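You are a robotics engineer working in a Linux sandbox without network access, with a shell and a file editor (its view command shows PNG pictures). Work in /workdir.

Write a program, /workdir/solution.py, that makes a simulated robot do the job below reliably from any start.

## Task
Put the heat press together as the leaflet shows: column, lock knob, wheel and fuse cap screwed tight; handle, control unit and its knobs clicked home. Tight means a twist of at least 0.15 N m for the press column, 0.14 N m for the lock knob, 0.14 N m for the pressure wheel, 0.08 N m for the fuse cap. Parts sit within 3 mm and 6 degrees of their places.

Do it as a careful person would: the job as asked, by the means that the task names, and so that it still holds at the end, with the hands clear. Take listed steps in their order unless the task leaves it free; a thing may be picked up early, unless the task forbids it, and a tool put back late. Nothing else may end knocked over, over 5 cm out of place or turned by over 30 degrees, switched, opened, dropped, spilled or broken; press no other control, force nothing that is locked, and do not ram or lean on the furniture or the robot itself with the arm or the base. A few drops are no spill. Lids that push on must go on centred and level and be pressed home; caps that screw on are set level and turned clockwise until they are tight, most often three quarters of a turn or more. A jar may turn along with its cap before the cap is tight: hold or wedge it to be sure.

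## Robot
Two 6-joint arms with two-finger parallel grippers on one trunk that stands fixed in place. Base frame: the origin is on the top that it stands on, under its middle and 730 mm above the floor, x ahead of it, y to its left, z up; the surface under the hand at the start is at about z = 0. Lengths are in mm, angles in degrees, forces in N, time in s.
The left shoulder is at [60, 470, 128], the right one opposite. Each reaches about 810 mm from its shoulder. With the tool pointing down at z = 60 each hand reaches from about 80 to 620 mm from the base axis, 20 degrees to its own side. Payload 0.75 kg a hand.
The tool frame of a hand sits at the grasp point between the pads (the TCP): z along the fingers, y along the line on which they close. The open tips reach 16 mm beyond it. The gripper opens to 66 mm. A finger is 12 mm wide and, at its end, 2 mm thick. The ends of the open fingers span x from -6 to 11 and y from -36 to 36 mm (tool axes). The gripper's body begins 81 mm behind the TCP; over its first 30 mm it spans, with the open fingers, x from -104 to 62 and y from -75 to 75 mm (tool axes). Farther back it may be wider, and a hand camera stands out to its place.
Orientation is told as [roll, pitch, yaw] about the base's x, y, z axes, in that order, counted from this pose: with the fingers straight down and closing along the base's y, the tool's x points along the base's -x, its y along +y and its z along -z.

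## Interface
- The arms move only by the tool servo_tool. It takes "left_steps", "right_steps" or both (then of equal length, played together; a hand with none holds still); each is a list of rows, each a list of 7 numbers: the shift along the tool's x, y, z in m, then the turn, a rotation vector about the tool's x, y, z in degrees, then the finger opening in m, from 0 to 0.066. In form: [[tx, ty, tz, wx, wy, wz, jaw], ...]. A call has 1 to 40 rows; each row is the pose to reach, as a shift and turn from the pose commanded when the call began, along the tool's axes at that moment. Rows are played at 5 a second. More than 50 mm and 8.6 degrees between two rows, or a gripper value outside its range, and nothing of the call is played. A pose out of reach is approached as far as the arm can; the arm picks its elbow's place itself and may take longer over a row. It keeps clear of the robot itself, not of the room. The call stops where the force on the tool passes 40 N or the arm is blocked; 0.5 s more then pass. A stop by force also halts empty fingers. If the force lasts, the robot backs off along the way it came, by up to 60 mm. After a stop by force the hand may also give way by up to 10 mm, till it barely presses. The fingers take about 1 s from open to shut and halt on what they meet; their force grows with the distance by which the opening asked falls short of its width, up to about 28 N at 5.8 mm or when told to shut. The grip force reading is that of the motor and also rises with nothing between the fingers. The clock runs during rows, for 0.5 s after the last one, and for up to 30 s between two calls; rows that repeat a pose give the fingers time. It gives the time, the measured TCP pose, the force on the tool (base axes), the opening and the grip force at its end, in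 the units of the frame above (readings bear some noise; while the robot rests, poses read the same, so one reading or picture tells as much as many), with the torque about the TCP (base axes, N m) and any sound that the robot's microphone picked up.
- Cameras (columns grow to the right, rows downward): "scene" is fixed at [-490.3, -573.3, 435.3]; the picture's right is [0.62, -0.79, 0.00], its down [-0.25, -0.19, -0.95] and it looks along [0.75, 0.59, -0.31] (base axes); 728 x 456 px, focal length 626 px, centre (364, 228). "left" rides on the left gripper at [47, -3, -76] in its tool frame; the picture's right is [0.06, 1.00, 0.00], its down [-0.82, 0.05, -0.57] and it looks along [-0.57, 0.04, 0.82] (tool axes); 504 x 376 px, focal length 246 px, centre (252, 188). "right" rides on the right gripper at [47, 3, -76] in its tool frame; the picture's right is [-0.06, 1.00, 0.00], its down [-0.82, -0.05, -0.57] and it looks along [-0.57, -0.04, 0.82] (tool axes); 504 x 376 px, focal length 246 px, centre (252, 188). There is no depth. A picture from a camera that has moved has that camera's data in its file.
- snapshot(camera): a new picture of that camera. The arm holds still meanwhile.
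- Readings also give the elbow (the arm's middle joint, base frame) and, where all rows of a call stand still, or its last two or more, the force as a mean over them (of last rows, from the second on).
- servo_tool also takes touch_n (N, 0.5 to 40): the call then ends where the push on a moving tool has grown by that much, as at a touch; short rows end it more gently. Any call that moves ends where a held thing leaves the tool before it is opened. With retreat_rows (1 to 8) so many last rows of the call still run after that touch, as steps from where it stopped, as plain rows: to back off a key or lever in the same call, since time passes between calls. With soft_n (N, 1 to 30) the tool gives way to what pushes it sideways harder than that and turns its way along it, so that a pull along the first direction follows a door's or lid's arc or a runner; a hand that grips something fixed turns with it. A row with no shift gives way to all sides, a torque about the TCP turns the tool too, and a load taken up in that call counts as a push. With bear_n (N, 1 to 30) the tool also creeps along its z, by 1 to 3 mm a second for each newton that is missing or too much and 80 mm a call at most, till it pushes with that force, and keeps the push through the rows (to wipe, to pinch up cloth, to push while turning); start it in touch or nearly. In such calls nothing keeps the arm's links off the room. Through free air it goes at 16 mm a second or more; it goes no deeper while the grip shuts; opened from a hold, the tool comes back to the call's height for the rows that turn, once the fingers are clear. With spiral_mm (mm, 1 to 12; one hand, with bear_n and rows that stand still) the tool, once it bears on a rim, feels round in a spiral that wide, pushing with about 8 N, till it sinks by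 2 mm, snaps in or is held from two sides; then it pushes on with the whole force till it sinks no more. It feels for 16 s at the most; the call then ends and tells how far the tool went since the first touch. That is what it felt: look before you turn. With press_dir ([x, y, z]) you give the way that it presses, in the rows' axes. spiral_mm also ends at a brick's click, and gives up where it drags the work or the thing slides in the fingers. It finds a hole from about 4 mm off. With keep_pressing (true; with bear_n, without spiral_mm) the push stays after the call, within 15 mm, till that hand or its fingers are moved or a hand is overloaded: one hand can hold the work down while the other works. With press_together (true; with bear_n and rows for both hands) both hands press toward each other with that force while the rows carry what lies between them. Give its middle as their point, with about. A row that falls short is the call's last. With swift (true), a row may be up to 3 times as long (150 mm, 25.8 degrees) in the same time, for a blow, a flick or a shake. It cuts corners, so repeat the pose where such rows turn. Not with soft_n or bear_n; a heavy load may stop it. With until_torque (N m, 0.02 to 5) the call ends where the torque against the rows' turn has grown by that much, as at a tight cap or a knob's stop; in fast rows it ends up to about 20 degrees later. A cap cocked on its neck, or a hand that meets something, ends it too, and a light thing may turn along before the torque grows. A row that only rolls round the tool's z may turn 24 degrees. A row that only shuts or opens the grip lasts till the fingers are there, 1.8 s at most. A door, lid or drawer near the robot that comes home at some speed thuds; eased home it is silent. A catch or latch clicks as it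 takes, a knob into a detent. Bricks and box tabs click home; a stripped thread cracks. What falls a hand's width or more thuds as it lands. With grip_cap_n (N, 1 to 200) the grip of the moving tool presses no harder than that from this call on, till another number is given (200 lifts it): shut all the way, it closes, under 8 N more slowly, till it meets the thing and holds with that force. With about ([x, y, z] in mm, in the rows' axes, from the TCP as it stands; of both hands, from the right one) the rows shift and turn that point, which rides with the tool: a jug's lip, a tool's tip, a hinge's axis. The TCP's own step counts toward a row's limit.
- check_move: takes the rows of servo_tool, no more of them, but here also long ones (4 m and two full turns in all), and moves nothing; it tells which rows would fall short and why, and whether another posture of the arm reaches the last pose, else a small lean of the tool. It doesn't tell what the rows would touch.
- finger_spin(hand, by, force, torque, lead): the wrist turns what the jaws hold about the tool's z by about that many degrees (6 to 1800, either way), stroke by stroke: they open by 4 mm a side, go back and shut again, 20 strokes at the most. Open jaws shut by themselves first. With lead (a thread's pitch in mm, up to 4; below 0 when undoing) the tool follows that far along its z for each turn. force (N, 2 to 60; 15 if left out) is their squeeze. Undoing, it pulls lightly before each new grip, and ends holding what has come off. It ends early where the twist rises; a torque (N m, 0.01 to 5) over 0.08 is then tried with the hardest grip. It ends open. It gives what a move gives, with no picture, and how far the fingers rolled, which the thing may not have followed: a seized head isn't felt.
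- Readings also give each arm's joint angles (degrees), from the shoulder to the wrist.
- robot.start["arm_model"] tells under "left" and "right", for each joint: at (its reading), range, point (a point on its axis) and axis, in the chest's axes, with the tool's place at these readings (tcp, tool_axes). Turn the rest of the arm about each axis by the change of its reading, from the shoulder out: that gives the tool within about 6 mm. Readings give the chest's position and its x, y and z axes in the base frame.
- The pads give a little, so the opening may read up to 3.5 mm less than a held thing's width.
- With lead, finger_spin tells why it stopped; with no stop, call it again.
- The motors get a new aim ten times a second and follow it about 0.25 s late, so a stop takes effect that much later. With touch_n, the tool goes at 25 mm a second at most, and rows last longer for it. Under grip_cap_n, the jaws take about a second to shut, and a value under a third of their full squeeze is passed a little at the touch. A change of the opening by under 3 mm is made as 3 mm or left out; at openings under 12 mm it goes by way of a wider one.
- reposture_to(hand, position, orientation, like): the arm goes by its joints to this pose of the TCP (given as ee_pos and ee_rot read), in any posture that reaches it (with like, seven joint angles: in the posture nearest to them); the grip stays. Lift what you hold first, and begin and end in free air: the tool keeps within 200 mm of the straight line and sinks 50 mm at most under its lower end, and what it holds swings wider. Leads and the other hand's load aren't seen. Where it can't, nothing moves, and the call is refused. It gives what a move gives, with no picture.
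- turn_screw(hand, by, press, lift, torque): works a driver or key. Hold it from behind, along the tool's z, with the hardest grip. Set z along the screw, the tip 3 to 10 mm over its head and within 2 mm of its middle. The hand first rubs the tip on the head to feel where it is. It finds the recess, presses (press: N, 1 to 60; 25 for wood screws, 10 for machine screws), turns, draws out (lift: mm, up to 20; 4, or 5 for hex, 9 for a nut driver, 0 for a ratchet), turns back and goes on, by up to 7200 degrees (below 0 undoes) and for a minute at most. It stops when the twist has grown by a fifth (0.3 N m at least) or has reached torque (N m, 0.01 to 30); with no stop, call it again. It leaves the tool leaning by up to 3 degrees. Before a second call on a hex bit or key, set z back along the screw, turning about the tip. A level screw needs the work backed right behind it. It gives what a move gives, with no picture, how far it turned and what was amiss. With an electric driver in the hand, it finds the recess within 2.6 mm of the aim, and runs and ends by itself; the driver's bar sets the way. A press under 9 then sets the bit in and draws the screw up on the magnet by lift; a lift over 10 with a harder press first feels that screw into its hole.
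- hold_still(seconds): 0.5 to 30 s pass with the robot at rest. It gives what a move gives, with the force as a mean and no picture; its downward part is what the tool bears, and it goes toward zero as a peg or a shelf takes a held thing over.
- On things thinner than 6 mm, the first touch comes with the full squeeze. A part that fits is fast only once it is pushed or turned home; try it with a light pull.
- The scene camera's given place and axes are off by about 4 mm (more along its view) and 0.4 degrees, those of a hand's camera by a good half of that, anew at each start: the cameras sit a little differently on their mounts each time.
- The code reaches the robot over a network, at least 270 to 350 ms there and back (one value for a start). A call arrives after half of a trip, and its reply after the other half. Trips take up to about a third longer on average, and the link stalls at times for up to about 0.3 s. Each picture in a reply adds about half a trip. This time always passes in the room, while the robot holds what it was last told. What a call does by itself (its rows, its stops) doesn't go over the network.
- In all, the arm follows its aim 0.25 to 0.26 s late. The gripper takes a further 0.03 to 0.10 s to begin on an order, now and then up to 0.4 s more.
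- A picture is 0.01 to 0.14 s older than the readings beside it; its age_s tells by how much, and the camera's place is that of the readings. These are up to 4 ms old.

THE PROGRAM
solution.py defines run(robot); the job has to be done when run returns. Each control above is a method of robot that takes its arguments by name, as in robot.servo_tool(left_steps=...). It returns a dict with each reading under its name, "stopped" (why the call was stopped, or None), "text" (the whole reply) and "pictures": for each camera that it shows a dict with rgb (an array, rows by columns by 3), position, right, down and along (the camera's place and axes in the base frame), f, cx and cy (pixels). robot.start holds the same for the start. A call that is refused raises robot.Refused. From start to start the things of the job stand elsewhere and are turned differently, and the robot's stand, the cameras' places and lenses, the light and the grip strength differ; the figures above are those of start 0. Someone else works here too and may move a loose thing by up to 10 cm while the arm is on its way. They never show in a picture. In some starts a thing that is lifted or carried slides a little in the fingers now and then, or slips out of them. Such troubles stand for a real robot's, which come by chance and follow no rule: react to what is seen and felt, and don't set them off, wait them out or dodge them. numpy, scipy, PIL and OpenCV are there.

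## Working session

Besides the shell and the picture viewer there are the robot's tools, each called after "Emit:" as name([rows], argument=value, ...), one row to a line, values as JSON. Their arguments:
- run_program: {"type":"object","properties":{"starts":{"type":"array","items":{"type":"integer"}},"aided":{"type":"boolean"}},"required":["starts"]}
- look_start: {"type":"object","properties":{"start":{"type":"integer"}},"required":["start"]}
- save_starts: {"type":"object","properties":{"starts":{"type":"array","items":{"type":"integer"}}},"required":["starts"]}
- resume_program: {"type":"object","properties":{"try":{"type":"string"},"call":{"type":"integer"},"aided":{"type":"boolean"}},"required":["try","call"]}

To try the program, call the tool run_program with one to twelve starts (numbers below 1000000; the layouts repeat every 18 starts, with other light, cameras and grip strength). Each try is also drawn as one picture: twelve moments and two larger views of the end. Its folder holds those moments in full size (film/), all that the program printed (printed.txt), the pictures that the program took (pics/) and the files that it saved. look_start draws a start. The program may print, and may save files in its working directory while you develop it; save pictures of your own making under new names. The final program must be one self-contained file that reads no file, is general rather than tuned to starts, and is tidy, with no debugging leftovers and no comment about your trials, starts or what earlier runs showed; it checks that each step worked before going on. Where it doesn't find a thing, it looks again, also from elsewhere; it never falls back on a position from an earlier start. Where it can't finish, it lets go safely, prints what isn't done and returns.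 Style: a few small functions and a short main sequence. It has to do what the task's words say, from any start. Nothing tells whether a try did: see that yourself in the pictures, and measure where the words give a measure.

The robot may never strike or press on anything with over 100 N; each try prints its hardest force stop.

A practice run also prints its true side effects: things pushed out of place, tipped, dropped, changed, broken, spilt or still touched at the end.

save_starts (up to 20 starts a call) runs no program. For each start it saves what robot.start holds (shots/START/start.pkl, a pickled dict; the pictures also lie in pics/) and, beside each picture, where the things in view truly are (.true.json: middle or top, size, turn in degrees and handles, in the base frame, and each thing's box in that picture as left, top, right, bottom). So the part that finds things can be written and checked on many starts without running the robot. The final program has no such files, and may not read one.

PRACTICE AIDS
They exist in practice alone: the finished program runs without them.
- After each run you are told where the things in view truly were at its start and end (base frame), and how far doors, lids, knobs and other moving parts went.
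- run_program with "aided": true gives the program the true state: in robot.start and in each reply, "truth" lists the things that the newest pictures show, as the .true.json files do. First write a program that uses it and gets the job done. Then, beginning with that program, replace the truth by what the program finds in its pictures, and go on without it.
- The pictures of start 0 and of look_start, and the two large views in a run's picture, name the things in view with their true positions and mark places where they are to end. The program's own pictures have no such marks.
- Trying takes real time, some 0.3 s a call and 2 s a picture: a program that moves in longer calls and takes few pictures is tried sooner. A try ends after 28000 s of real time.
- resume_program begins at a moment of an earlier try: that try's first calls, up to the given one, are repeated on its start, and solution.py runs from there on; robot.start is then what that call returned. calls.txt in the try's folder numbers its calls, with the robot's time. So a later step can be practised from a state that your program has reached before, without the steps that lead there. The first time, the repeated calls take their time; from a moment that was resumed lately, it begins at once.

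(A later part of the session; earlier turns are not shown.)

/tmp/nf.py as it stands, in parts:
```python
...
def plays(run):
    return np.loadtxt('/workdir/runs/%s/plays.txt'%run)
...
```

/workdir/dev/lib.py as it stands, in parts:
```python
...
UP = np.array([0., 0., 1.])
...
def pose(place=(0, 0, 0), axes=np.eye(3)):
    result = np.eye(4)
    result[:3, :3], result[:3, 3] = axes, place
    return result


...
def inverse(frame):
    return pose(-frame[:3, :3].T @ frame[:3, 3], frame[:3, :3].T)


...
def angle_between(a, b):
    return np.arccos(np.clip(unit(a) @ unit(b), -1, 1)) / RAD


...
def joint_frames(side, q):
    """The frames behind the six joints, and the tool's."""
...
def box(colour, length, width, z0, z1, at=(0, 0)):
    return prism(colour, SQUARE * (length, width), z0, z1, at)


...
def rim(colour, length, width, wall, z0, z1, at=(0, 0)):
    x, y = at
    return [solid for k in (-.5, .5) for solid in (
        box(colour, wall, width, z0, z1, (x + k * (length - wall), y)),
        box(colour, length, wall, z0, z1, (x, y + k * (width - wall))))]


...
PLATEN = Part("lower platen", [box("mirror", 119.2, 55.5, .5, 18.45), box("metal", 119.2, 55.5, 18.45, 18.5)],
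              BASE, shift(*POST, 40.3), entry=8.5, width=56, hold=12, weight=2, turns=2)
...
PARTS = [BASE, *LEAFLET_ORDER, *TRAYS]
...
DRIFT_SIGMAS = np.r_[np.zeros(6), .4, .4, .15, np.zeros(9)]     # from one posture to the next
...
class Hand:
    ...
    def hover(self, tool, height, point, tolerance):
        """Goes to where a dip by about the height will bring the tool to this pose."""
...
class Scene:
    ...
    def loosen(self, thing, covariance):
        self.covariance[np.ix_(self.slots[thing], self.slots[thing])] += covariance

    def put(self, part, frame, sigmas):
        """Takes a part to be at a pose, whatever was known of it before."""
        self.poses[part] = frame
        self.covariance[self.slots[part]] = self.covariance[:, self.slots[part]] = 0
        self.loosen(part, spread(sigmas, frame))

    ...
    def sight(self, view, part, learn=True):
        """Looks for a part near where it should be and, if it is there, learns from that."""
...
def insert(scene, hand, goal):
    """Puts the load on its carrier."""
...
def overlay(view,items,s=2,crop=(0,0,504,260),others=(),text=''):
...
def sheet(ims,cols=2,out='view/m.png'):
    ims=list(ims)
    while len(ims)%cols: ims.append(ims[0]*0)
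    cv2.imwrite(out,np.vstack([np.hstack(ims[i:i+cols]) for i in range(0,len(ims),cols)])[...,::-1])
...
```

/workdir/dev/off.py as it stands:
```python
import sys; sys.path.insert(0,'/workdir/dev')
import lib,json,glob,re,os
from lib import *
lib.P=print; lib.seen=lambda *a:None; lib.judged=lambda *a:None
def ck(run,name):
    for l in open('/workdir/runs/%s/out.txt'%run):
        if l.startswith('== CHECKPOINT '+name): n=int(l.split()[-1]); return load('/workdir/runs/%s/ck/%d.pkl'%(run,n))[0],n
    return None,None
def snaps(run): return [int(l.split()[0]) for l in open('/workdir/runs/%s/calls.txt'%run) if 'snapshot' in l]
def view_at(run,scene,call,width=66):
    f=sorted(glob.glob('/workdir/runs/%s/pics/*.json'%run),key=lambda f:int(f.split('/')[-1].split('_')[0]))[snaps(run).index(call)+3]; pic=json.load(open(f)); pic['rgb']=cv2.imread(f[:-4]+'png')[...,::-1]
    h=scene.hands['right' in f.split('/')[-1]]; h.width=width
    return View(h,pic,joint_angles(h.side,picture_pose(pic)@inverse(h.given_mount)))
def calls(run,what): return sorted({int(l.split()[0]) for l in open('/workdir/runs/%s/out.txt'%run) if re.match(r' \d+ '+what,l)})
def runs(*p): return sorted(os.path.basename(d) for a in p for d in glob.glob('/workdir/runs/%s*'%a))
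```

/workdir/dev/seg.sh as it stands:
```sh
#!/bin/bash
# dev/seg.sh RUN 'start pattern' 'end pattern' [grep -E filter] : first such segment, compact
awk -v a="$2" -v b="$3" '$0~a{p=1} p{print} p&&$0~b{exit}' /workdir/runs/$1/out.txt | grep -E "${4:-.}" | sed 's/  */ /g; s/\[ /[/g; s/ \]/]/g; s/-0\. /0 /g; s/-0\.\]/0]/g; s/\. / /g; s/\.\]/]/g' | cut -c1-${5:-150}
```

View /workdir/view/m.png

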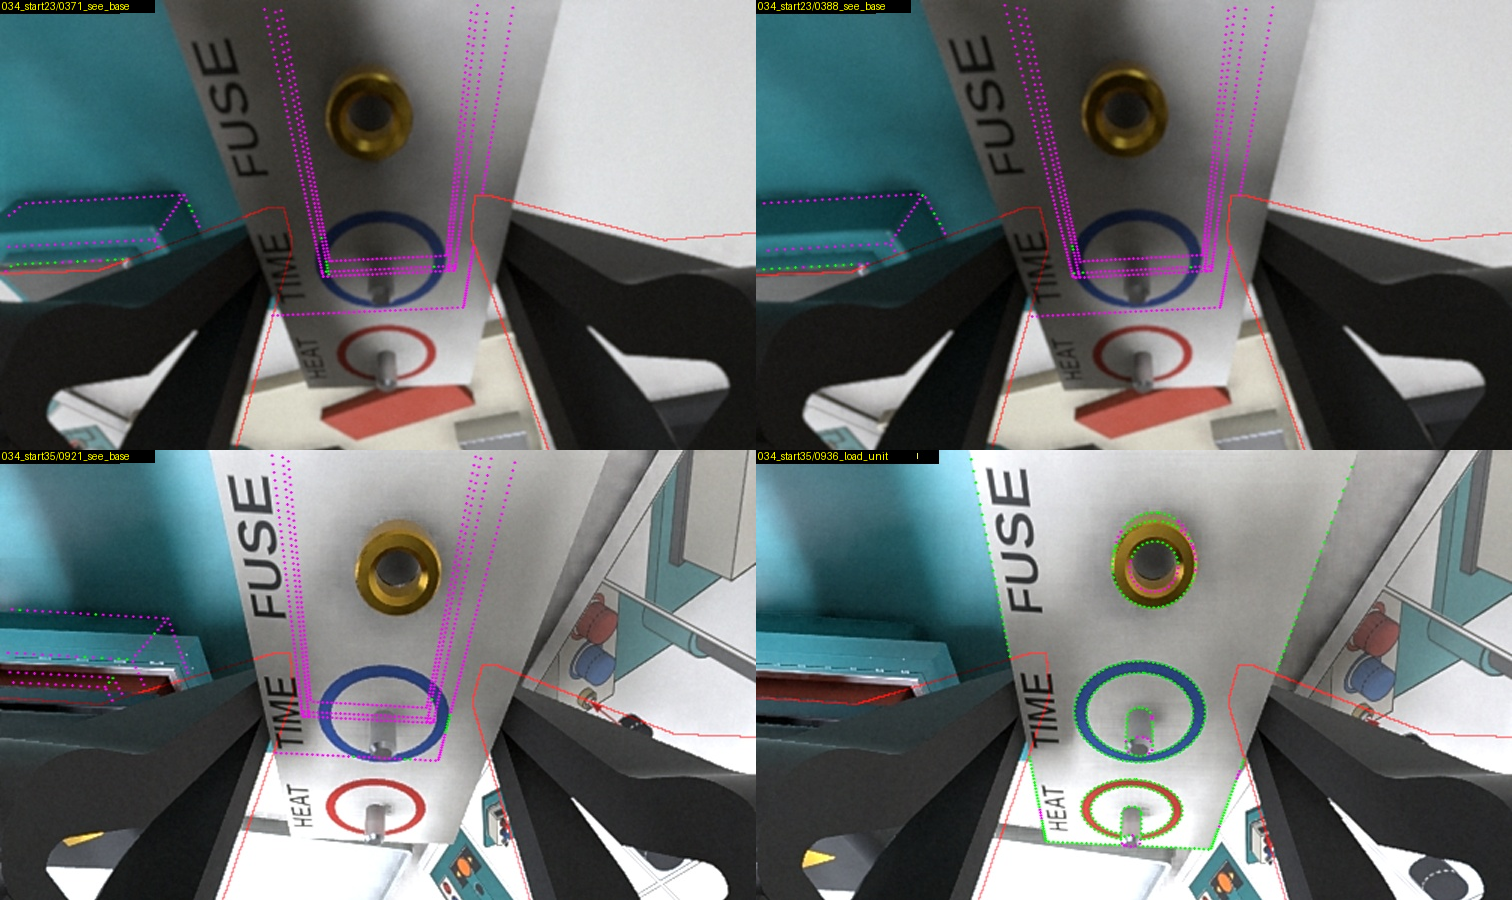

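```bash
cd /workdir && cat dev/plays.py; python3 dev/plays.py 034_start35 919 972
```

```text
import sys; sys.path.insert(0,'/workdir/dev')
from lib import *
import glob
A=np.loadtxt(sorted(glob.glob('/workdir/runs/%s*/plays.txt'%sys.argv[1]))[0],ndmin=2)
for a,b in zip(A,A[1:]):
    if int(sys.argv[2])<=b[0]<=int(sys.argv[3]):
        s='right' if b[1]>0 else 'left'; p=lambda q:joint_frames(s,q)[-1][:3,3]
        print(int(b[0]),'dq',(b[15:21]-a[15:21])[:5],'c-q',(b[9:15]-b[15:21])[:5],'dp',(p(b[15:21])-p(a[15:21])).round(1),'F',b[21:24],'q3 %.0f'%b[17])
920 dq [-29.81  14.36 -27.53   2.65  14.21] c-q [ 0.24 -0.7   0.74  0.03 -1.  ] dp [263.9  64.6  14.7] F [ 2.2 -1.9  2.4] q3 61
922 dq [ 0.05  0.02  1.97  0.78 -2.86] c-q [ 0.26 -2.92  0.72  0.07 -0.87] dp [-1.  -2.8 -9.6] F [ 11.8 -12.7  -1.4] q3 63
923 dq [ 0.05 -0.08 -0.1  -0.34  0.95] c-q [-0.04 -1.58 -0.43  0.37 -0.65] dp [-1.6  2.3  0.7] F [-5.8  5.9 -4. ] q3 63
924 dq [-0.04  0.05 -0.2   0.33 -0.48] c-q [ 0.05 -1.7  -0.33 -0.09 -0.07] dp [ 1.4 -2.2  1.1] F [-2.7  3.6 -4.7] q3 62
925 dq [ 0.03 -0.04 -0.26 -0.23  0.77] c-q [-0.02 -1.61 -0.27  0.25 -0.62] dp [-0.8  1.3  1.4] F [-4.   3.9 -2.5] q3 62
926 dq [-0.03 -0.07 -0.4  -0.02 -0.03] c-q [ 0.04 -1.58 -0.14  0.17 -0.32] dp [ 1.6 -1.1  3. ] F [-1.   0.4 -1.8] q3 62
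927 dq [ 0.01  0.03 -0.19 -0.01  0.91] c-q [-0.01 -1.68 -0.34  0.25 -0.81] dp [-1.8  1.5  0.3] F [-8.4  7.5 -5. ] q3 62
928 dq [-0.1   0.07 -0.25  0.28 -0.37] c-q [ 0.1  -1.73 -0.29 -0.08 -0.25] dp [ 1.7 -1.6  1. ] F [-6.1  4.8 -4.1] q3 61
929 dq [-0.03  1.94 -0.4   0.23  0.45] c-q [ 0.03  0.05 -0.13 -0.07 -0.49] dp [ -1.6   0.8 -16.9] F [-11.4  11.1   3.6] q3 61
930 dq [-0.02  0.23 -0.32  0.03  0.36] c-q [ 0.05  0.31  0.19 -0.1  -0.85] dp [ 0.   0.1 -0.6] F [-13.7  13.3   7.6] q3 61
931 dq [ 0.    0.11 -0.07 -0.08  0.03] c-q [ 0.05  0.46  0.26 -0.02 -0.88] dp [ 0.2  0.1 -0.7] F [-1.3  2.1 10.3] q3 61
932 dq [-0.03  0.03  0.01  0.09  0.03] c-q [ 0.08  0.58  0.25 -0.11 -0.91] dp [-0.1  0.1 -0.3] F [-13.6  12.4  10. ] q3 61
934 dq [-0.04 -0.15 -0.33 -0.05  0.34] c-q [-0.02 -3.36 -0.24  0.21 -0.43] dp [ 0.7 -0.   3.2] F [ 3.3 -3.6 -7.1] q3 60
935 dq [ 0.01 -0.65 -0.04  0.06 -0.24] c-q [-0.03 -3.16 -0.2   0.15 -0.19] dp [ 1.  -1.4  6.8] F [ 13.7 -13.3  -3.1] q3 60
937 dq [ 0.85 -0.04 -0.03 -2.17  0.2 ] c-q [ 0.15 -2.88  0.45 -0.06 -0.69] dp [-1.5 -0.2 -0.2] F [ 13.2 -12.9  -1.1] q3 60
938 dq [ 0.01 -0.13  0.09  0.04  0.69] c-q [ 0.   -1.54 -0.62  0.07 -0.54] dp [-2.   1.7  0.5] F [-5.2  6.2 -4.1] q3 60
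939 dq [ 0.    0.1  -0.24 -0.02 -0.37] c-q [ 0.01 -1.77 -0.3   0.1  -0.26] dp [ 1.6 -1.5  0.5] F [-0.9  1.2 -3.4] q3 60
940 dq [-0.11  1.03 -0.1   0.12 -0.01] c-q [ 0.12  0.18 -0.42 -0.01 -0.02] dp [ 0.1  0.9 -9.5] F [-5.5  7.3  5.5] q3 60
941 dq [-0.01  0.23 -0.38 -0.04  0.37] c-q [ 0.12  0.52 -0.04  0.03 -0.4 ] dp [ 0.2  0.  -0.3] F [-14.3  14.4   5.7] q3 60
942 dq [-0.03  0.08 -0.14  0.08  0.12] c-q [ 0.15  0.67  0.1  -0.04 -0.51] dp [ 0.1 -0.1 -0. ] F [-10.9  11.    9.9] q3 59
944 dq [-0.05 -0.13 -0.58  0.12  0.19] c-q [-0.02 -3.3  -0.11  0.02 -0.28] dp [ 1.5 -1.4  4.5] F [ 7.3 -7.5 -4.7] q3 59
945 dq [-0.03 -0.37  0.01 -0.06  0.08] c-q [ 0.01 -3.32 -0.12  0.07 -0.36] dp [0.4 0.3 3.5] F [ 10.7 -12.2  -3.7] q3 59
947 dq [ 0.11 -0.02  0.75 -0.45 -0.18] c-q [ 0.21 -3.37  0.39 -0.07 -0.7 ] dp [-1.5  2.2 -4. ] F [ 15.6 -15.9  -2.3] q3 60
948 dq [-0.08 -0.08 -0.02  0.47  0.79] c-q [ 0.08 -1.6  -0.52 -0.2  -0.71] dp [-2.4  1.2  0.7] F [-8.8  8.6 -5.4] q3 60
949 dq [ 0.01 -0.04 -0.13 -0.38 -0.34] c-q [-0.   -1.65 -0.4   0.37 -0.35] dp [ 2.1 -0.4  1.1] F [-7.4  8.  -5.5] q3 59
950 dq [-0.02  0.05 -0.34  0.32  0.15] c-q [ 0.02 -1.73 -0.19  0.02 -0.38] dp [ 0.  -1.3  1.5] F [ 1.4 -1.9 -2.1] q3 59
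951 dq [-0.1   0.84 -0.29  0.09  0.24] c-q [ 0.11  0.09 -0.24  0.03 -0.26] dp [ 0.2  0.8 -6.7] F [-10.6  10.9   3.1] q3 59
952 dq [ 0.    0.09 -0.06 -0.01 -0.03] c-q [ 0.11  0.54 -0.18  0.04 -0.23] dp [ 0.2 -0.2 -0.5] F [-7.7  8.6  8.4] q3 59
953 dq [-0.01  0.02 -0.03  0.    0.02] c-q [ 0.11  0.73 -0.15  0.04 -0.24] dp [ 0.1 -0.   0. ] F [-10.3  10.    6.8] q3 59
955 dq [-0.04 -0.17 -0.52  0.04  0.24] c-q [-0.04 -3.35 -0.11  0.08 -0.27] dp [ 1.3 -1.   4.5] F [ 5.9 -6.5 -6.2] q3 58
956 dq [-0.05 -0.17 -0.19 -0.01  0.23] c-q [ 0.01 -3.6   0.08  0.1  -0.5 ] dp [0.5 0.2 2.6] F [ 3.  -3.2 -7.7] q3 58
957 dq [-0.09 -0.17 -0.04  0.11  0.04] c-q [ 0.1  -3.67  0.12 -0.01 -0.54] dp [0.5 0.2 1.9] F [ 4.3 -5.1 -7.3] q3 58
959 dq [ 0.57 -0.05  0.43 -1.07 -0.62] c-q [ 0.2  -3.02  0.22  0.04 -0.41] dp [-1.3 -1.5 -1.9] F [ 11.8 -11.1  -1.4] q3 58
960 dq [-0.1  -0.06 -0.08  0.61  0.67] c-q [ 0.11 -1.62 -0.45 -0.24 -0.47] dp [-2.1  0.6  0.9] F [-4.6  2.9 -2.6] q3 58
961 dq [-0.   -0.02 -0.22 -0.07 -0.55] c-q [ 0.01 -1.67 -0.32  0.08  0.16] dp [ 2.2 -1.8  1.6] F [ 2.8 -3.3 -2.4] q3 58
962 dq [-0.02 -0.02 -0.16  0.07  0.96] c-q [ 0.02 -1.67 -0.37  0.04 -0.59] dp [-1.9  1.8  0.7] F [-10.6   9.9  -5.4] q3 58
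963 dq [-0.08  0.01 -0.14  0.07 -0.44] c-q [ 0.09 -1.7  -0.4  -0.01  0.01] dp [ 1.9 -1.1  0.9] F [-6.1  7.4 -4.8] q3 58
964 dq [ 0.03  0.04 -0.57 -0.    1.03] c-q [-0.02 -1.73  0.04  0.19 -0.88] dp [-1.1  0.6  2.4] F [-5.9  5.2 -3.9] q3 57
965 dq [-0.02 -0.01 -0.7   0.01 -0.02] c-q [ 0.03 -1.68  0.16  0.11 -0.3 ] dp [ 2.2 -2.   4. ] F [ 7.2 -6.8  0.8] q3 57
966 dq [-0.04 -0.09  0.16  0.13  0.64] c-q [ 0.04 -1.6  -0.69 -0.01 -0.24] dp [-2.   1.9 -0.2] F [-8.8  8.6 -6.3] q3 57
967 dq [-0.01  0.01 -0.1  -0.03 -0.05] c-q [ 0.01 -1.7  -0.44  0.15 -0.34] dp [ 0.5 -0.3  0.5] F [-1.   0.2 -1.8] q3 57
968 dq [-0.04  1.97 -0.34  0.02  0.08] c-q [ 0.05  0.   -0.19  0.09 -0.1 ] dp [ -0.3   0.8 -17.5] F [-12.7  13.3   1.3] q3 56
969 dq [-0.03  0.06 -0.08  0.09  0.09] c-q [ 0.08  0.41 -0.11  0.01 -0.18] dp [-0.  -0.  -0.1] F [-1.5  0.6 11.9] q3 56
970 dq [-0.02  0.14 -0.27  0.02  0.27] c-q [ 0.1   0.59  0.16 -0.02 -0.45] dp [ 0.1  0.  -0. ] F [-15.2  14.2   7.3] q3 56
971 dq [ 0.    0.04 -0.06  0.    0.02] c-q [ 0.1   0.7   0.22 -0.02 -0.47] dp [ 0.1 -0.1 -0.1] F [ 0.4 -0.9 15.2] q3 56
```

```bash
cd /workdir && cat > /tmp/a.py <<'E'
import sys; sys.path.insert(0,'/workdir/dev')
from lib import *
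import glob
for d in sorted(glob.glob('runs/034*')):
    A=np.loadtxt(d+'/plays.txt',ndmin=2)
    for sg in (-1,1):
        B=A[A[:,1]==sg]; s='right' if sg>0 else 'left'
        # settle nudges: last row differs from the 5th-last row in J5 only by lag
        c5,c,q=B[:,3:9],B[:,9:15],B[:,15:21]
        dq=np.r_[np.zeros((1,6)),np.diff(q,axis=0)]
        m=(np.abs(np.abs(c5[:,4]-c[:,4])-.35)<.1)&(np.abs(c5[:,1]-c[:,1])<.01)&(np.abs(dq).max(1)<2.5)
        out=[]
        for sgn in (1,-1):
            k=m&(np.sign(c5[:,4]-c[:,4])==sgn)
            e=(q-c)[k,4]
            out.append('%+d n%3d J5 err %.2f+-%.2f'%(sgn,k.sum(),e.mean() if k.any() else 0,e.std() if k.any() else 0))
        print(d[5:],s,*out,' dq2 %.2f+-%.2f dq3 %.2f+-%.2f'%(dq[m,1].mean(),dq[m,1].std(),dq[m,2].mean(),dq[m,2].std()) if m.any() else '')
        if d.endswith('35'):
            for p in np.unique(B[m,2]):
                k=m&(B[:,2]==p); lean=np.mean([angle_between(joint_frames(s,x)[-1][:3,2],-UP) for x in q[k]])
                print('     ',PARTS[int(p)].name,k.sum(),'lean %.0f'%lean,'q-c',(q-c)[k].mean(0),'dq',dq[k].mean(0))
E
python3 /tmp/a.py 2>&1 | grep -v Warn
```

```text
034_start18 left +1 n 31 J5 err 0.19+-0.19 -1 n 24 J5 err 0.01+-0.17  dq2 -0.01+-0.04 dq3 -0.03+-0.09
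034_start18 right +1 n 15 J5 err 0.26+-0.22 -1 n 13 J5 err 0.09+-0.19  dq2 -0.02+-0.06 dq3 -0.11+-0.21
034_start19 left +1 n 35 J5 err 0.09+-0.18 -1 n 67 J5 err -0.05+-0.22  dq2 -0.01+-0.04 dq3 0.05+-0.14
034_start19 right +1 n 21 J5 err 0.13+-0.23 -1 n 46 J5 err -0.02+-0.23  dq2 -0.01+-0.05 dq3 0.08+-0.19
034_start21 left +1 n105 J5 err 0.07+-0.18 -1 n 67 J5 err -0.10+-0.18  dq2 -0.02+-0.05 dq3 -0.01+-0.14
034_start21 right +1 n 10 J5 err 0.14+-0.16 -1 n 12 J5 err -0.09+-0.20  dq2 -0.01+-0.06 dq3 -0.00+-0.19
034_start23 left +1 n 19 J5 err 0.15+-0.18 -1 n 30 J5 err 0.13+-0.16  dq2 -0.01+-0.05 dq3 -0.06+-0.24
034_start23 right +1 n126 J5 err 0.38+-0.30 -1 n108 J5 err 0.09+-0.21  dq2 -0.01+-0.06 dq3 -0.25+-0.34
034_start25 left +1 n140 J5 err 0.10+-0.21 -1 n130 J5 err -0.04+-0.21  dq2 -0.01+-0.04 dq3 0.03+-0.21
034_start25 right +1 n 34 J5 err -0.01+-0.19 -1 n 23 J5 err -0.03+-0.12  dq2 -0.01+-0.06 dq3 0.00+-0.14
034_start26 left +1 n 41 J5 err -0.06+-0.15 -1 n 38 J5 err -0.23+-0.23  dq2 -0.01+-0.05 dq3 0.11+-0.16
034_start26 right +1 n 11 J5 err 0.12+-0.19 -1 n 22 J5 err -0.03+-0.17  dq2 -0.01+-0.05 dq3 0.03+-0.11
034_start29 left +1 n 26 J5 err 0.05+-0.16 -1 n 15 J5 err 0.00+-0.19  dq2 0.05+-0.25 dq3 -0.01+-0.11
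034_start29 right +1 n112 J5 err 0.22+-0.30 -1 n157 J5 err 0.07+-0.29  dq2 -0.03+-0.08 dq3 -0.08+-0.31
034_start35 left +1 n114 J5 err 0.41+-0.29 -1 n 81 J5 err 0.14+-0.22  dq2 -0.02+-0.06 dq3 -0.22+-0.33
      base 86 lean 5 q-c [-0.02  1.19  0.22  0.01  0.25 -0.04] dq [-0.02 -0.02 -0.18  0.1   0.35 -0.04]
      press column 6 lean 2 q-c [-0.01  1.3   0.52 -0.01  0.1   0.  ] dq [ 0.    0.   -0.04 -0.    0.    0.  ]
      spacer tube 3 lean 2 q-c [-0.    1.18  0.4   0.03  0.1   0.  ] dq [-0.   -0.   -0.06  0.03 -0.    0.  ]
      lower platen 4 lean 3 q-c [-0.03  1.68  0.52  0.02  0.04 -0.01] dq [-0.02 -0.01 -0.04 -0.01  0.15 -0.01]
      silicone pad 2 lean 3 q-c [-0.02  1.51  0.21  0.01  0.33 -0.03] dq [-0.02 -0.02 -0.24  0.06  0.39 -0.03]
      heater head 1 lean 12 q-c [-0.05  1.41  0.29 -0.06  0.45 -0.11] dq [-0.04 -0.16 -0.3   0.38  0.61 -0.11]
      coil spring 4 lean 14 q-c [-0.1   1.35  0.08  0.09  0.32 -0.08] dq [-0.05  0.01  0.35  0.02 -0.26 -0.01]
      press arm 18 lean 6 q-c [-0.05  1.46  0.39  0.02  0.29 -0.02] dq [-0.04  0.   -0.18  0.13  0.3  -0.02]
      control unit 62 lean 6 q-c [-0.04  1.68  0.13 -0.05  0.44 -0.  ] dq [-0.03 -0.02 -0.4   0.08  0.42 -0.  ]
      fuse 2 lean 2 q-c [ 0.01  1.36  0.47 -0.    0.01  0.02] dq [ 0.01 -0.1   0.05 -0.05 -0.    0.02]
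      fuse cap 7 lean 1 q-c [-0.01  1.44  0.42 -0.03  0.09  0.  ] dq [-0.01 -0.03  0.    0.03  0.02  0.  ]
034_start35 right +1 n 16 J5 err 0.17+-0.26 -1 n 17 J5 err -0.02+-0.18  dq2 0.00+-0.04 dq3 -0.08+-0.16
      base 4 lean 18 q-c [ 0.    0.74  0.28  0.14 -0.03 -0.01] dq [ 0.    0.04 -0.03 -0.08  0.13 -0.01]
      pressure wheel 1 lean 21 q-c [ 0.01  1.34  0.37 -0.01  0.12  0.02] dq [ 0.01  0.02 -0.05 -0.01 -0.07  0.02]
      lock knob 4 lean 42 q-c [-0.01  1.37  0.35  0.03  0.18 -0.05] dq [-0.01 -0.03 -0.07  0.05 -0.03 -0.05]
      handle rod 2 lean 32 q-c [-0.02  1.34  0.48  0.03 -0.13 -0.05] dq [-0.02 -0.01  0.06  0.08 -0.15 -0.05]
      handle grip 8 lean 65 q-c [0.   1.08 0.39 0.01 0.12 0.07] dq [ 0.    0.   -0.02 -0.13  0.02  0.07]
      control unit 1 lean 3 q-c [-0.04  1.5   0.58  0.06 -0.11 -0.18] dq [-0.04 -0.02  0.08  0.11 -0.03 -0.18]
      fuse 2 lean 2 q-c [ 0.03  1.4   0.33 -0.05  0.08  0.06] dq [ 0.03  0.03 -0.06  0.05  0.09  0.06]
      time knob 6 lean 42 q-c [ 0.01  1.59  0.37 -0.21 -0.05  0.02] dq [ 0.01 -0.01 -0.05  0.04 -0.09  0.02]
      heat knob 5 lean 22 q-c [0.   1.62 0.09 0.01 0.21 0.02] dq [ 0.    0.02 -0.33 -0.01  0.19  0.02]
```

```bash
cd /workdir && cat > /tmp/a.py <<'E'
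import sys; sys.path.insert(0,'/workdir/dev')
from lib import *
import glob
for d,sg in (('runs/034_start35',-1),('runs/034_start23',1),('runs/034_start29',1)):
    A=np.loadtxt(d+'/plays.txt',ndmin=2); s='right' if sg>0 else 'left'
    rep=[int(l.split()[0]) for l in open(d+'/calls.txt') if 'reposture' in l]
    print(d,'repost',rep)
    B=A[A[:,1]==sg]
    c5,c,q=B[:,3:9],B[:,9:15],B[:,15:21]
    dq=np.r_[np.zeros((1,6)),np.diff(q,axis=0)]
    m=np.flatnonzero((np.abs(np.abs(c5[:,4]-c[:,4])-.35)<.1)&(np.abs(c5[:,1]-c[:,1])<.01)&(np.abs(dq).max(1)<2.5))
    ep=np.split(m,np.flatnonzero(np.abs(np.diff(q[m],axis=0)).max(1)>12)+1)
    for k in ep:
        if len(k)>=4: print(int(B[k[0],0]),len(k),PARTS[int(B[k[0],2])].name[-6:],q[k].mean(0).round(),'dq3 %.2f+-%.2f e5 %.2f+-%.2f e4 %.2f'%(dq[k,2].mean(),dq[k,2].std(),(q-c)[k,4].mean(),(q-c)[k,4].std(),(q-c)[k,3].mean()))
E
python3 /tmp/a.py 2>&1 | grep -v Warn; head -3 runs/034_start35/calls.txt
```

```text
runs/034_start35 repost [1, 3, 1067, 1084]
70 6 column [55. 14. 84. -1. 79.  5.] dq3 -0.04+-0.08 e5 0.10+-0.19 e4 -0.01
86 10 base [ 55.  13.  88.  -0.  77. 163.] dq3 -0.02+-0.08 e5 0.14+-0.12 e4 0.00
228 6 platen [60. 37. 62.  0. 77. 69.] dq3 -0.11+-0.12 e5 0.14+-0.17 e4 0.02
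278 4 base [ 22.  -2. 119.  -2.  51.  13.] dq3 -0.08+-0.04 e5 0.36+-0.14 e4 0.16
318 4 base [ 77. -12. 144.  -1.  36.   5.] dq3 -0.02+-0.07 e5 0.20+-0.09 e4 -0.03
331 4 spring [60. 27. 60.  1. 79. -5.] dq3 0.35+-1.03 e5 0.32+-0.12 e4 0.09
374 18 ss arm [ 57.  22.  69.   2.  84. -21.] dq3 -0.18+-0.14 e5 0.29+-0.23 e4 0.02
471 12 base [ 63.  37.  43. -10.  97.  88.] dq3 -0.67+-0.27 e5 0.54+-0.23 e4 0.08
649 13 base [ 55.  13.  82.  -0.  83. 163.] dq3 -0.34+-0.10 e5 0.48+-0.19 e4 0.01
765 8 base [60. 29. 58.  1. 82. -2.] dq3 -0.18+-0.16 e5 0.12+-0.35 e4 0.08
923 55 l unit [ 46.  42.  54.   4.  78. -35.] dq3 -0.43+-0.29 e5 0.49+-0.28 e4 -0.05
1117 7 l unit [ 47.  44.  52.  -1.  81. 147.] dq3 -0.14+-0.24 e5 0.07+-0.34 e4 -0.05
1195 22 fuse [45. 36. 60. -0. 81.  1.] dq3 -0.03+-0.17 e5 0.10+-0.21 e4 -0.04
1446 7 se cap [ 45.  37.  60.  -1.  82. -20.] dq3 0.00+-0.14 e5 0.09+-0.25 e4 -0.03
1464 7 base [ 45.  35.  66.  -0.  77. 162.] dq3 -0.02+-0.11 e5 0.07+-0.24 e4 -0.06
runs/034_start23 repost [1, 3, 179, 192, 322, 324, 326, 356]
87 12 base [  59.   28.   66.    2.   85. -164.] dq3 0.03+-0.15 e5 -0.06+-0.17 e4 -0.12
373 36 l unit [73. 43. 54.  2. 75. -1.] dq3 -0.07+-0.17 e5 0.08+-0.24 e4 -0.01
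500 5 l unit [  38.   28.   83.    4.   69. -146.] dq3 -0.11+-0.06 e5 0.16+-0.23 e4 -0.15
533 31 l unit [73. 45. 48.  1. 81. -1.] dq3 -0.70+-0.48 e5 0.54+-0.38 e4 -0.02
646 7 l unit [  40.   26.   86.   -1.   64. -142.] dq3 -0.19+-0.05 e5 0.33+-0.18 e4 -0.01
680 36 l unit [73. 45. 51.  2. 78. -1.] dq3 -0.15+-0.21 e5 0.16+-0.23 e4 -0.06
805 6 l unit [  39.   28.   82.    2.   69. -145.] dq3 -0.15+-0.07 e5 0.18+-0.18 e4 -0.03
837 47 l unit [72. 42. 55.  2. 74. -2.] dq3 -0.19+-0.29 e5 0.24+-0.25 e4 0.02
979 7 l unit [  40.   28.   83.    1.   68. -144.] dq3 -0.19+-0.18 e5 0.31+-0.17 e4 0.07
1011 34 l unit [73. 43. 53.  2. 76. -1.] dq3 -0.37+-0.30 e5 0.34+-0.29 e4 0.01
1131 8 l unit [  40.   28.   84.   -1.   65. -143.] dq3 -0.15+-0.07 e5 0.27+-0.12 e4 0.03
runs/034_start29 repost [1, 3, 215, 218, 229, 232, 243, 246, 259, 270, 273, 277, 485, 491, 685, 691]
296 15 l unit [ 46.  50.  44.  20.  72. 127.] dq3 -0.07+-0.19 e5 0.13+-0.24 e4 -0.33
445 8 e knob [53. 43. 52.  2. 62.  1.] dq3 0.48+-0.23 e5 -0.50+-0.18 e4 -0.56
515 34 t knob [49. 47. 41.  5. 80. -3.] dq3 0.15+-0.42 e5 -0.13+-0.34 e4 0.01
737 34 se cap [ 52.  43.  51.  12.  55. -18.] dq3 -0.13+-0.24 e5 0.12+-0.22 e4 -0.10
840 7 se cap [ 35.  12. 120.  -6.  17.  15.] dq3 -0.01+-0.05 e5 0.17+-0.16 e4 -0.44
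868 41 se cap [ 52.  42.  54.  14.  52. -19.] dq3 -0.09+-0.23 e5 0.15+-0.21 e4 -0.03
1009 34 se cap [ 52.  43.  53.  13.  53. -18.] dq3 -0.10+-0.23 e5 0.15+-0.23 e4 -0.06
1121 6 se cap [ 37.  11. 121.  -9.  16.  18.] dq3 -0.04+-0.04 e5 0.29+-0.08 e4 0.47
1148 33 se cap [ 52.  44.  50.  12.  56. -18.] dq3 -0.32+-0.26 e5 0.38+-0.24 e4 -0.12
1264 8 se cap [ 37.  11. 120.  -6.  19.  16.] dq3 -0.03+-0.03 e5 0.25+-0.09 e4 0.33
1294 34 se cap [ 52.  43.  51.  12.  56. -17.] dq3 -0.28+-0.27 e5 0.31+-0.24 e4 -0.13
1 1.0 s reposture_to
2 4.9 s servo_tool
3 6.0 s reposture_to
```

```bash
cd /workdir && grep -nE "platen" runs/034_start25/out.txt | head -14 | sed 's/  */ /g' | cut -c1-150; ls runs/034_start25/o | grep platen | head -8
```

```text
85: 49 locate lower platen: 0.59 s0.63 q0.95 (232 386) U90 | 0.12 s0.23 q0.52 (192 -8) L15 | 0.12 s0.24 q0.49 (302 146) L-78
86: 49 see lower platen q0.99 n176 d[ 0. 1.3 0.4 -0. -0. 0.2] err [-1.1 -5.9 0.8] tilt 0/0.0
87: 49 see lower platen q0.99 n195 d[-0.1 -0.1 0.8 0.1 0. 0. ] err [-1.1 -6. 0.8] tilt 0/0.0
88: 49 see lower platen q0.96 n166 d[-0.4 0.3 0.2 -0. 0. 0. ] err [-1.2 -6. 0.7] tilt 0/0.0
188: 276 locate lower platen: 0.62 s0.65 q0.95 (232 386) U90 | 0.33 s0.35 q0.95 (231 386) U90 | 0.18 s0.31 q0.60 (252 196) L-75
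189: 276 see lower platen q0.98 n280 d[ 0.6 0.3 -2.6 0. -0.1 -0. ] err [-0.6 -5.2 0.4] tilt 0/0.0
190: 276 see lower platen q1.00 n276 d[-0.6 -0.7 0.4 0. 0.1 0.1] err [-0.3 -5.5 0.4] tilt 0/0.0
191:##### lower platen left cost 436 lean 0 True
192: 278 see lower platen q0.91 n328 d[ 1.6 -0.6 -0. 0. -0. -0. ] err [-0.2 -5.3 0.4] tilt 0/0.0
194: 283 see lower platen q0.93 n366 d[ 0.7 -0.4 0.2 0. 0.3 -0. ] err [-0.2 -5.1 0.4] tilt 0/0.1
197: 286 load lower platen q0.94 n340 d[-0.1 -0. 0.1 0.4 -0.7 0.3] err [-0.1 -3.9 1.2] tilt 0/0.8
198: 288 load lower platen q0.91 n340 d[-0.1 0. 0.1 -0.1 0.3 0.1] err [-3.1 -8.6 1.2] tilt 1/0.5
201: 299 load lower platen q0.75 n320 d[-1.5 -0.1 -0. 0.7 7. -0.4] err [-3. -7.4 1.5] tilt 9/7.2
204: 302 load lower platen q0.91 n314 d[-0.2 0.1 0.3 -0.5 1. -0.3] err [-2.8 -6.9 1.8] tilt 9/7.9
0049_see_platen.jpg
0276_see_platen.jpg
0278_see_platen.jpg
0283_see_platen.jpg
0286_load_platen.jpg
0288_load_platen.jpg
0299_load_platen.jpg
0302_load_platen.jpg
```

```bash
cd /workdir && dev/seg.sh 034_start25 '##### lower platen' 'peck 2' . 130; cd runs/034_start25/o && python3 /workdir/dev/mont.py 0283_see_platen.jpg 0286_load_platen.jpg 0288_load_platen.jpg 0288_see_base.jpg -c 2; ls view 2>/dev/null
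```

```text
##### lower platen left cost 436 lean 0 True
 278 see lower platen q0.91 n328 d[1.6 -0.6 0 0 0 0] err [-0.2 -5.3 0.4] tilt 0/0.0
 settle 1.6 0.5
 283 see lower platen q0.93 n366 d[0.7 -0.4 0.2 0 0.3 0] err [-0.2 -5.1 0.4] tilt 0/0.1
 at grasp [1.35 0.98 0.27 0.39 0.85 0.52]
 width 55.9
 286 load lower platen q0.94 n340 d[-0.1 0 0.1 0.4 -0.7 0.3] err [-0.1 -3.9 1.2] tilt 0/0.8
 288 load lower platen q0.91 n340 d[-0.1 0 0.1 -0.1 0.3 0.1] err [-3.1 -8.6 1.2] tilt 1/0.5
 288 see base q0.98 n48 d[0.5 1.5 -0.5 0 0 0] err [0.5 -5.4 -0.9] tilt 0/0.1
 settle 0.4 0.9 0.6 0.9 0.8 0.2
 299 load lower platen q0.75 n320 d[-1.5 -0.1 0 0.7 7 -0.4] err [-3 -7.4 1.5] tilt 9/7.2
 dipped to 10.6/2.5 [-0.19 -0.78 6.18]
 peck 0 stuck at 10.5 [-0.19 -0.76 6.19] [-2.3 3.2 12.8]
 302 load lower platen q0.91 n314 d[-0.2 0.1 0.3 -0.5 1 -0.3] err [-2.8 -6.9 1.8] tilt 9/7.9
 302 see base q0.98 n51 d[-0.2 0.2 0 0 0 0] err [0.5 -5.4 -0.9] tilt 0/0.1
 settle 1.9 0.9 0.6 1.0 0.8 1.0 0.7 1.0
 316 load lower platen q0.93 n311 d[-0.3 0 0.3 -0.3 1.7 -0.1] err [-3 -7.4 0.9] tilt 2/1.5
 dipped to 10.5/4.5 [2.2 0.69 9.54]
 peck 1 stuck at 10.5 [1.76 0.31 9.54] [-1.3 1.6 11.4]
 319 load lower platen q0.95 n310 d[-0.1 0 0.1 -0.1 0.2 -0.1] err [-3.7 -8 1.2] tilt 2/1.5
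 319 see base q0.91 n46 d[0 0.4 -0.3 0.1 0 0] err [0.5 -5.4 -0.9] tilt 0/0.1
 settle 1.2 0.5 0.6 0.6 0.6 1.4 0.8 0.8
 331 load lower platen q0.94 n307 d[-0.3 0 0.1 -0.1 1.4 0] err [-3.5 -6.8 1.2] tilt 1/1.0
 dipped to 10.4/4.5 [2.25 0.13 9.8]
 peck 2 stuck at 10.4 [2.33 1 9.8] [-4.1 6.1 9.2]Traceback (most recent call last):
  File "/workdir/dev/mont.py", line 19, in <module>
    a=a.parse_args(); mont(a.files,a.o,a.c,a.r,a.s,tuple(map(int,a.crop.split(','))) if a.crop else None)
                      ~~~~^^^^^^^^^^^^^^^^^^^^^^^^^^^^^^^^^^^^^^^^^^^^^^^^^^^^^^^^^^^^^^^^^^^^^^^^^^^^^^^
  File "/workdir/dev/mont.py", line 15, in mont
    M.save(out)
    ~~~~~~^^^^^
    fp = builtins.open(filename, "w+b")
FileNotFoundError: [Errno 2] No such file or directory: 'view/m.png'
```

View /workdir/view/m.png

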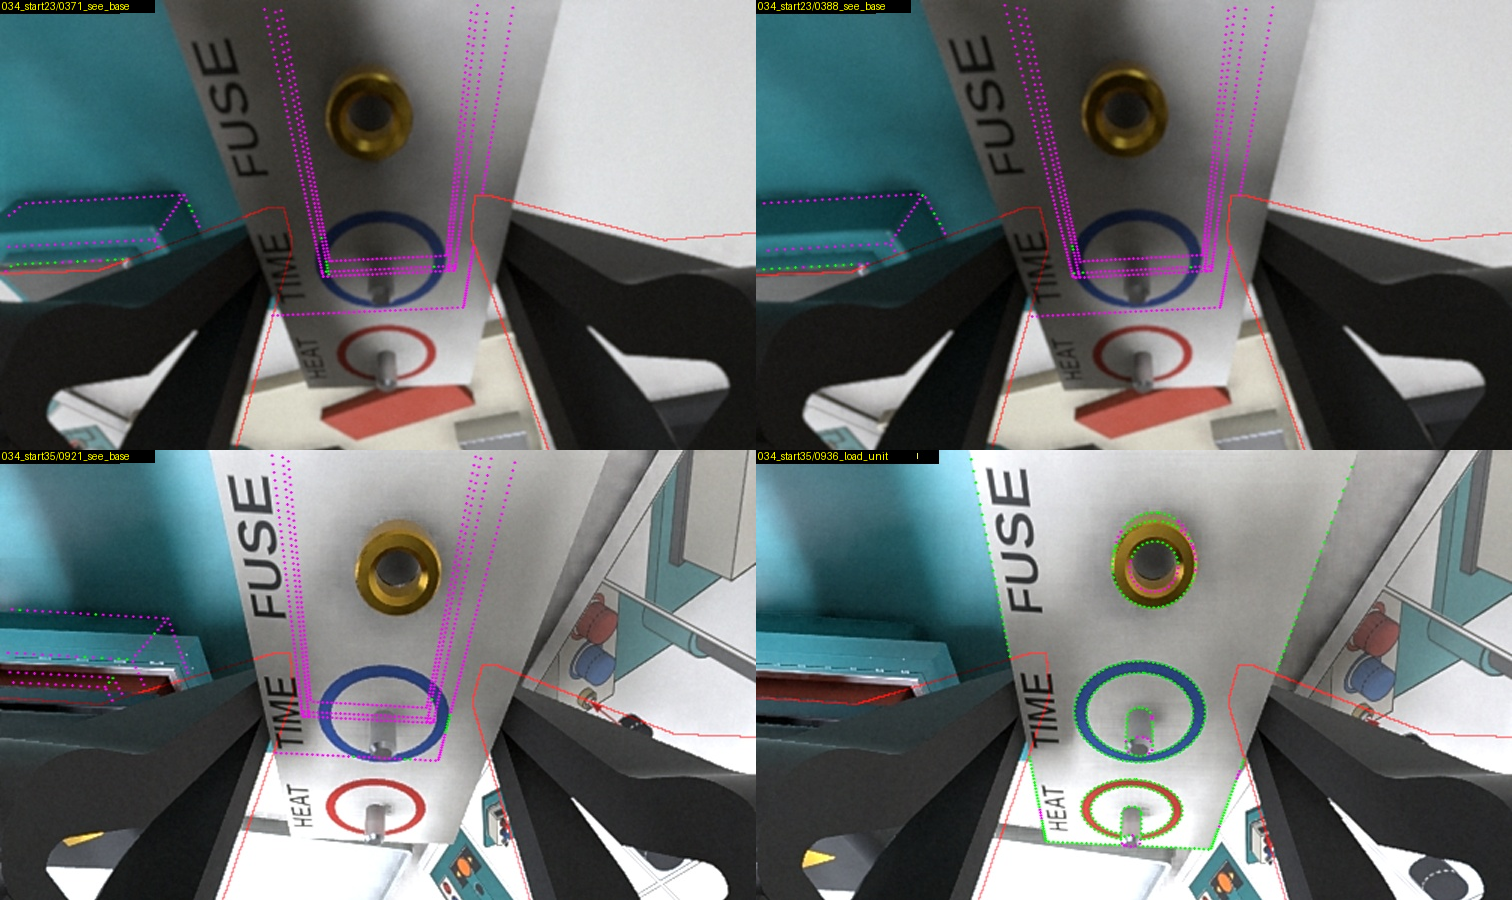

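```bash
cd /workdir && o=runs/034_start25/o; python3 dev/mont.py $o/0278_see_platen.jpg $o/0283_see_platen.jpg $o/0288_load_platen.jpg $o/0288_see_base.jpg -c 2
```

```text
(no output)
```

View /workdir/view/m.png

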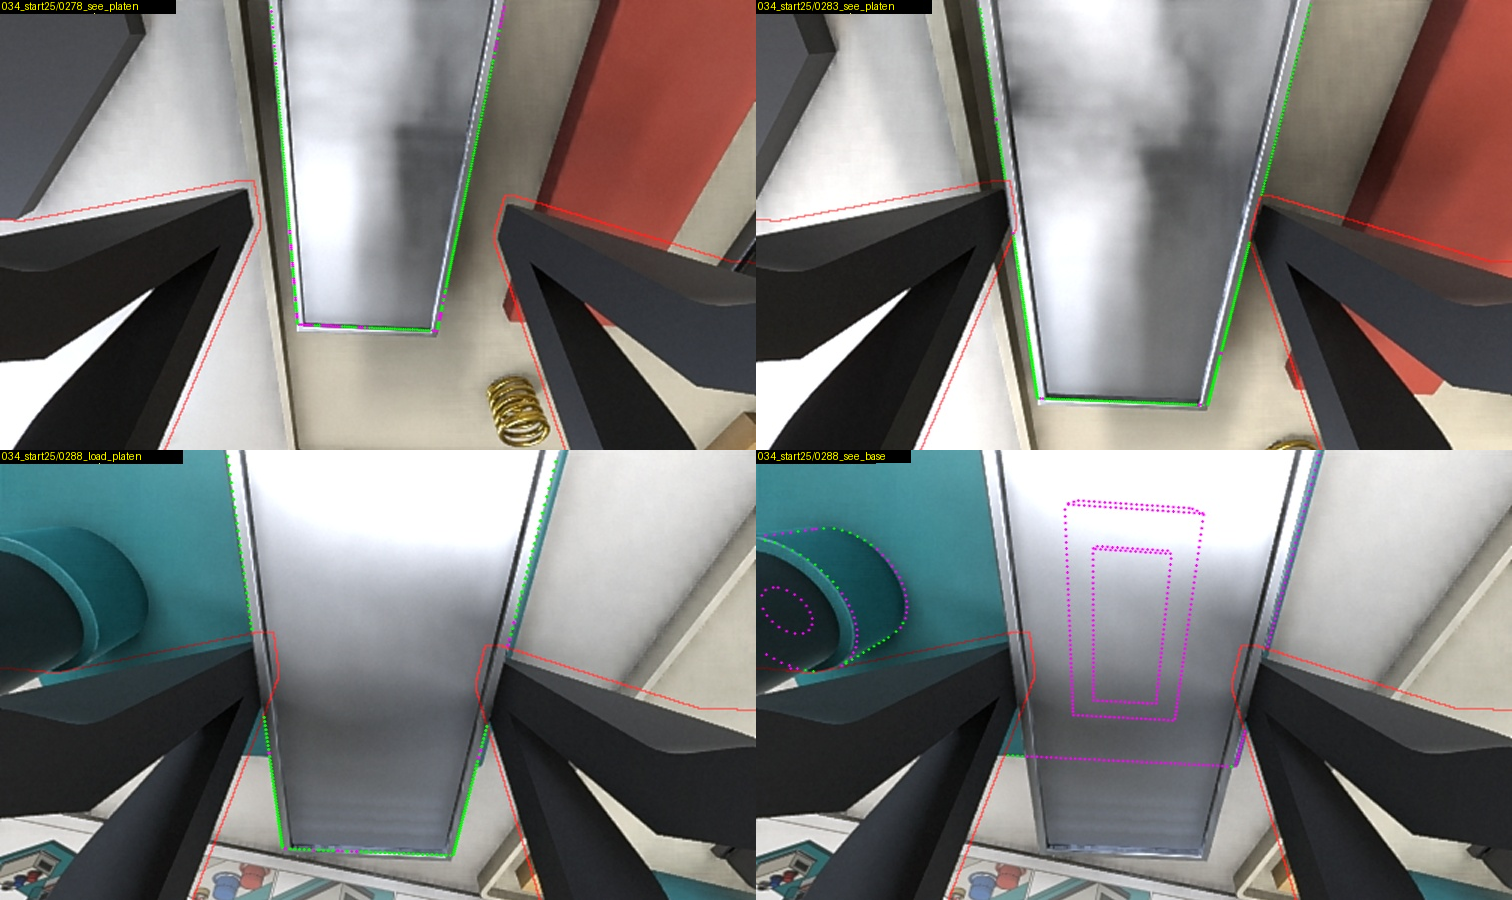

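```bash
cd /workdir && cp -r src src_bak_ctx8
cat > /tmp/a.py <<'E'
import sys; sys.path.insert(0,'/workdir/dev')
from off import *
import copy
A=PLATEN.shape
def lip(w,floor,liner,top='metal'):
    s=[box("mirror",119.2,55.5,.5,floor-.05),box("metal",119.2,55.5,floor-.05,floor),*rim(top,119.2,55.5,w,floor,18.5)]
    if liner: s+=rim("black",119.2-2*w+.02,55.5-2*w+.02,.05,floor,18.45)
    return s
M={'A':A,'B':lip(2.2,15.7,0,'mirror'),'C':lip(2.2,15.7,1),'D':A+rim('black',115,51.3,1,18.5,18.55)}
res={k:[] for k in M}; ims=[]
for run in runs('034','032'):
    sc,n=ck(run,'spacer tube')
    if sc is None: continue
    cs=[c for c in calls(run,'see lower platen') if c>n][:3]; ld=calls(run,'load lower platen')
    if len(cs)<3 or not ld or cs[2]>ld[0]: continue
    S=snaps(run); c0=S[S.index(cs[0])-1]
    line=run[:3]+run[9:]
    for k,shape in M.items():
        PLATEN.shape=shape; sc,n=ck(run,'spacer tube')
        sc.put(PLATEN,sc.poses[PLATEN],(2,2,.5,.5,.5,2)); o=[]
        for c in (c0,*cs):
            v=view_at(run,sc,c); 
            if c!=cs[2]: sc.loosen(v.hand,np.diag(DRIFT_SIGMAS**2))
            g=sc.poses[PLATEN].copy(); r=sc.sight(v,PLATEN); d=(inverse(v.tool)@r.pose-inverse(v.tool)@g)[:3,3]
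            o.append((d[0],r.quality))
        if run in('034_start25','034_start19'): ims.append(overlay(v,[(shape,r.pose)],3,(170,200,330,290),text=k))
        res[k].append((o[2][0]+o[3][0],o[0][1],o[1][1],o[2][1],o[3][1])); line+=' | %s %5.1f %4.1f q%.2f'%(k,o[2][0],o[3][0],o[3][1])
    print(line)
for k in M: print(k,np.mean(res[k],0),np.std(res[k],0))
sheet(ims,4)
E
python3 /tmp/a.py
```

```text
03210 | A   0.6 -0.5 q0.98 | B   0.2  0.1 q0.93 | C  -0.3 -0.9 q0.84 | D   0.8  0.0 q0.73
03219 | A  -0.2  1.0 q0.91 | B  -0.3  0.3 q0.77 | C   0.1 -0.4 q0.89 | D   0.3  0.0 q0.72
03220 | A   0.5  0.5 q0.88 | B   0.2 -0.1 q0.89 | C  -0.2 -0.9 q0.90 | D   0.4  0.5 q0.79
03232 | A   0.8  0.1 q0.74 | B   0.3  0.1 q0.92 | C  -1.1 -0.2 q0.85 | D   0.1  0.4 q0.63
03235 | A   0.5 -0.4 q0.81 | B   0.9  0.6 q0.87 | C  -1.0 -0.6 q0.84 | D  -0.1  0.0 q0.67
0324 | A   0.6 -0.5 q0.86 | B   0.2  0.1 q0.78 | C  -1.0 -0.7 q0.82 | D   0.0 -0.1 q0.69
03418 | A   1.0  0.3 q0.81 | B   0.2  0.1 q0.91 | C  -1.0 -0.8 q0.86 | D  -0.2  0.2 q0.68
03419 | A   0.3  1.2 q0.94 | B   0.5  0.4 q0.75 | C   0.1 -0.4 q0.90 | D   0.2  1.0 q0.74
03425 | A   1.7  0.8 q0.95 | B   0.2 -0.1 q0.86 | C  -1.0 -1.0 q0.83 | D  -0.0 -0.1 q0.64
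03426 | A   0.4 -0.8 q0.93 | B   0.5 -0.0 q0.87 | C  -0.7 -0.6 q0.85 | D   0.2  0.3 q0.63
03435 | A   0.5 -0.4 q0.81 | B   1.1  0.6 q0.88 | C  -0.7 -0.6 q0.85 | D   0.1  0.1 q0.69
A [0.72 0.96 0.93 0.87 0.87] [0.8  0.05 0.06 0.07 0.07]
B [0.54 0.76 0.74 0.89 0.86] [0.54 0.05 0.11 0.03 0.06]
C [-1.25  0.89  0.86  0.82  0.86] [0.51 0.05 0.05 0.08 0.03]
D [0.39 0.84 0.82 0.77 0.69] [0.42 0.06 0.07 0.07 0.05]
```

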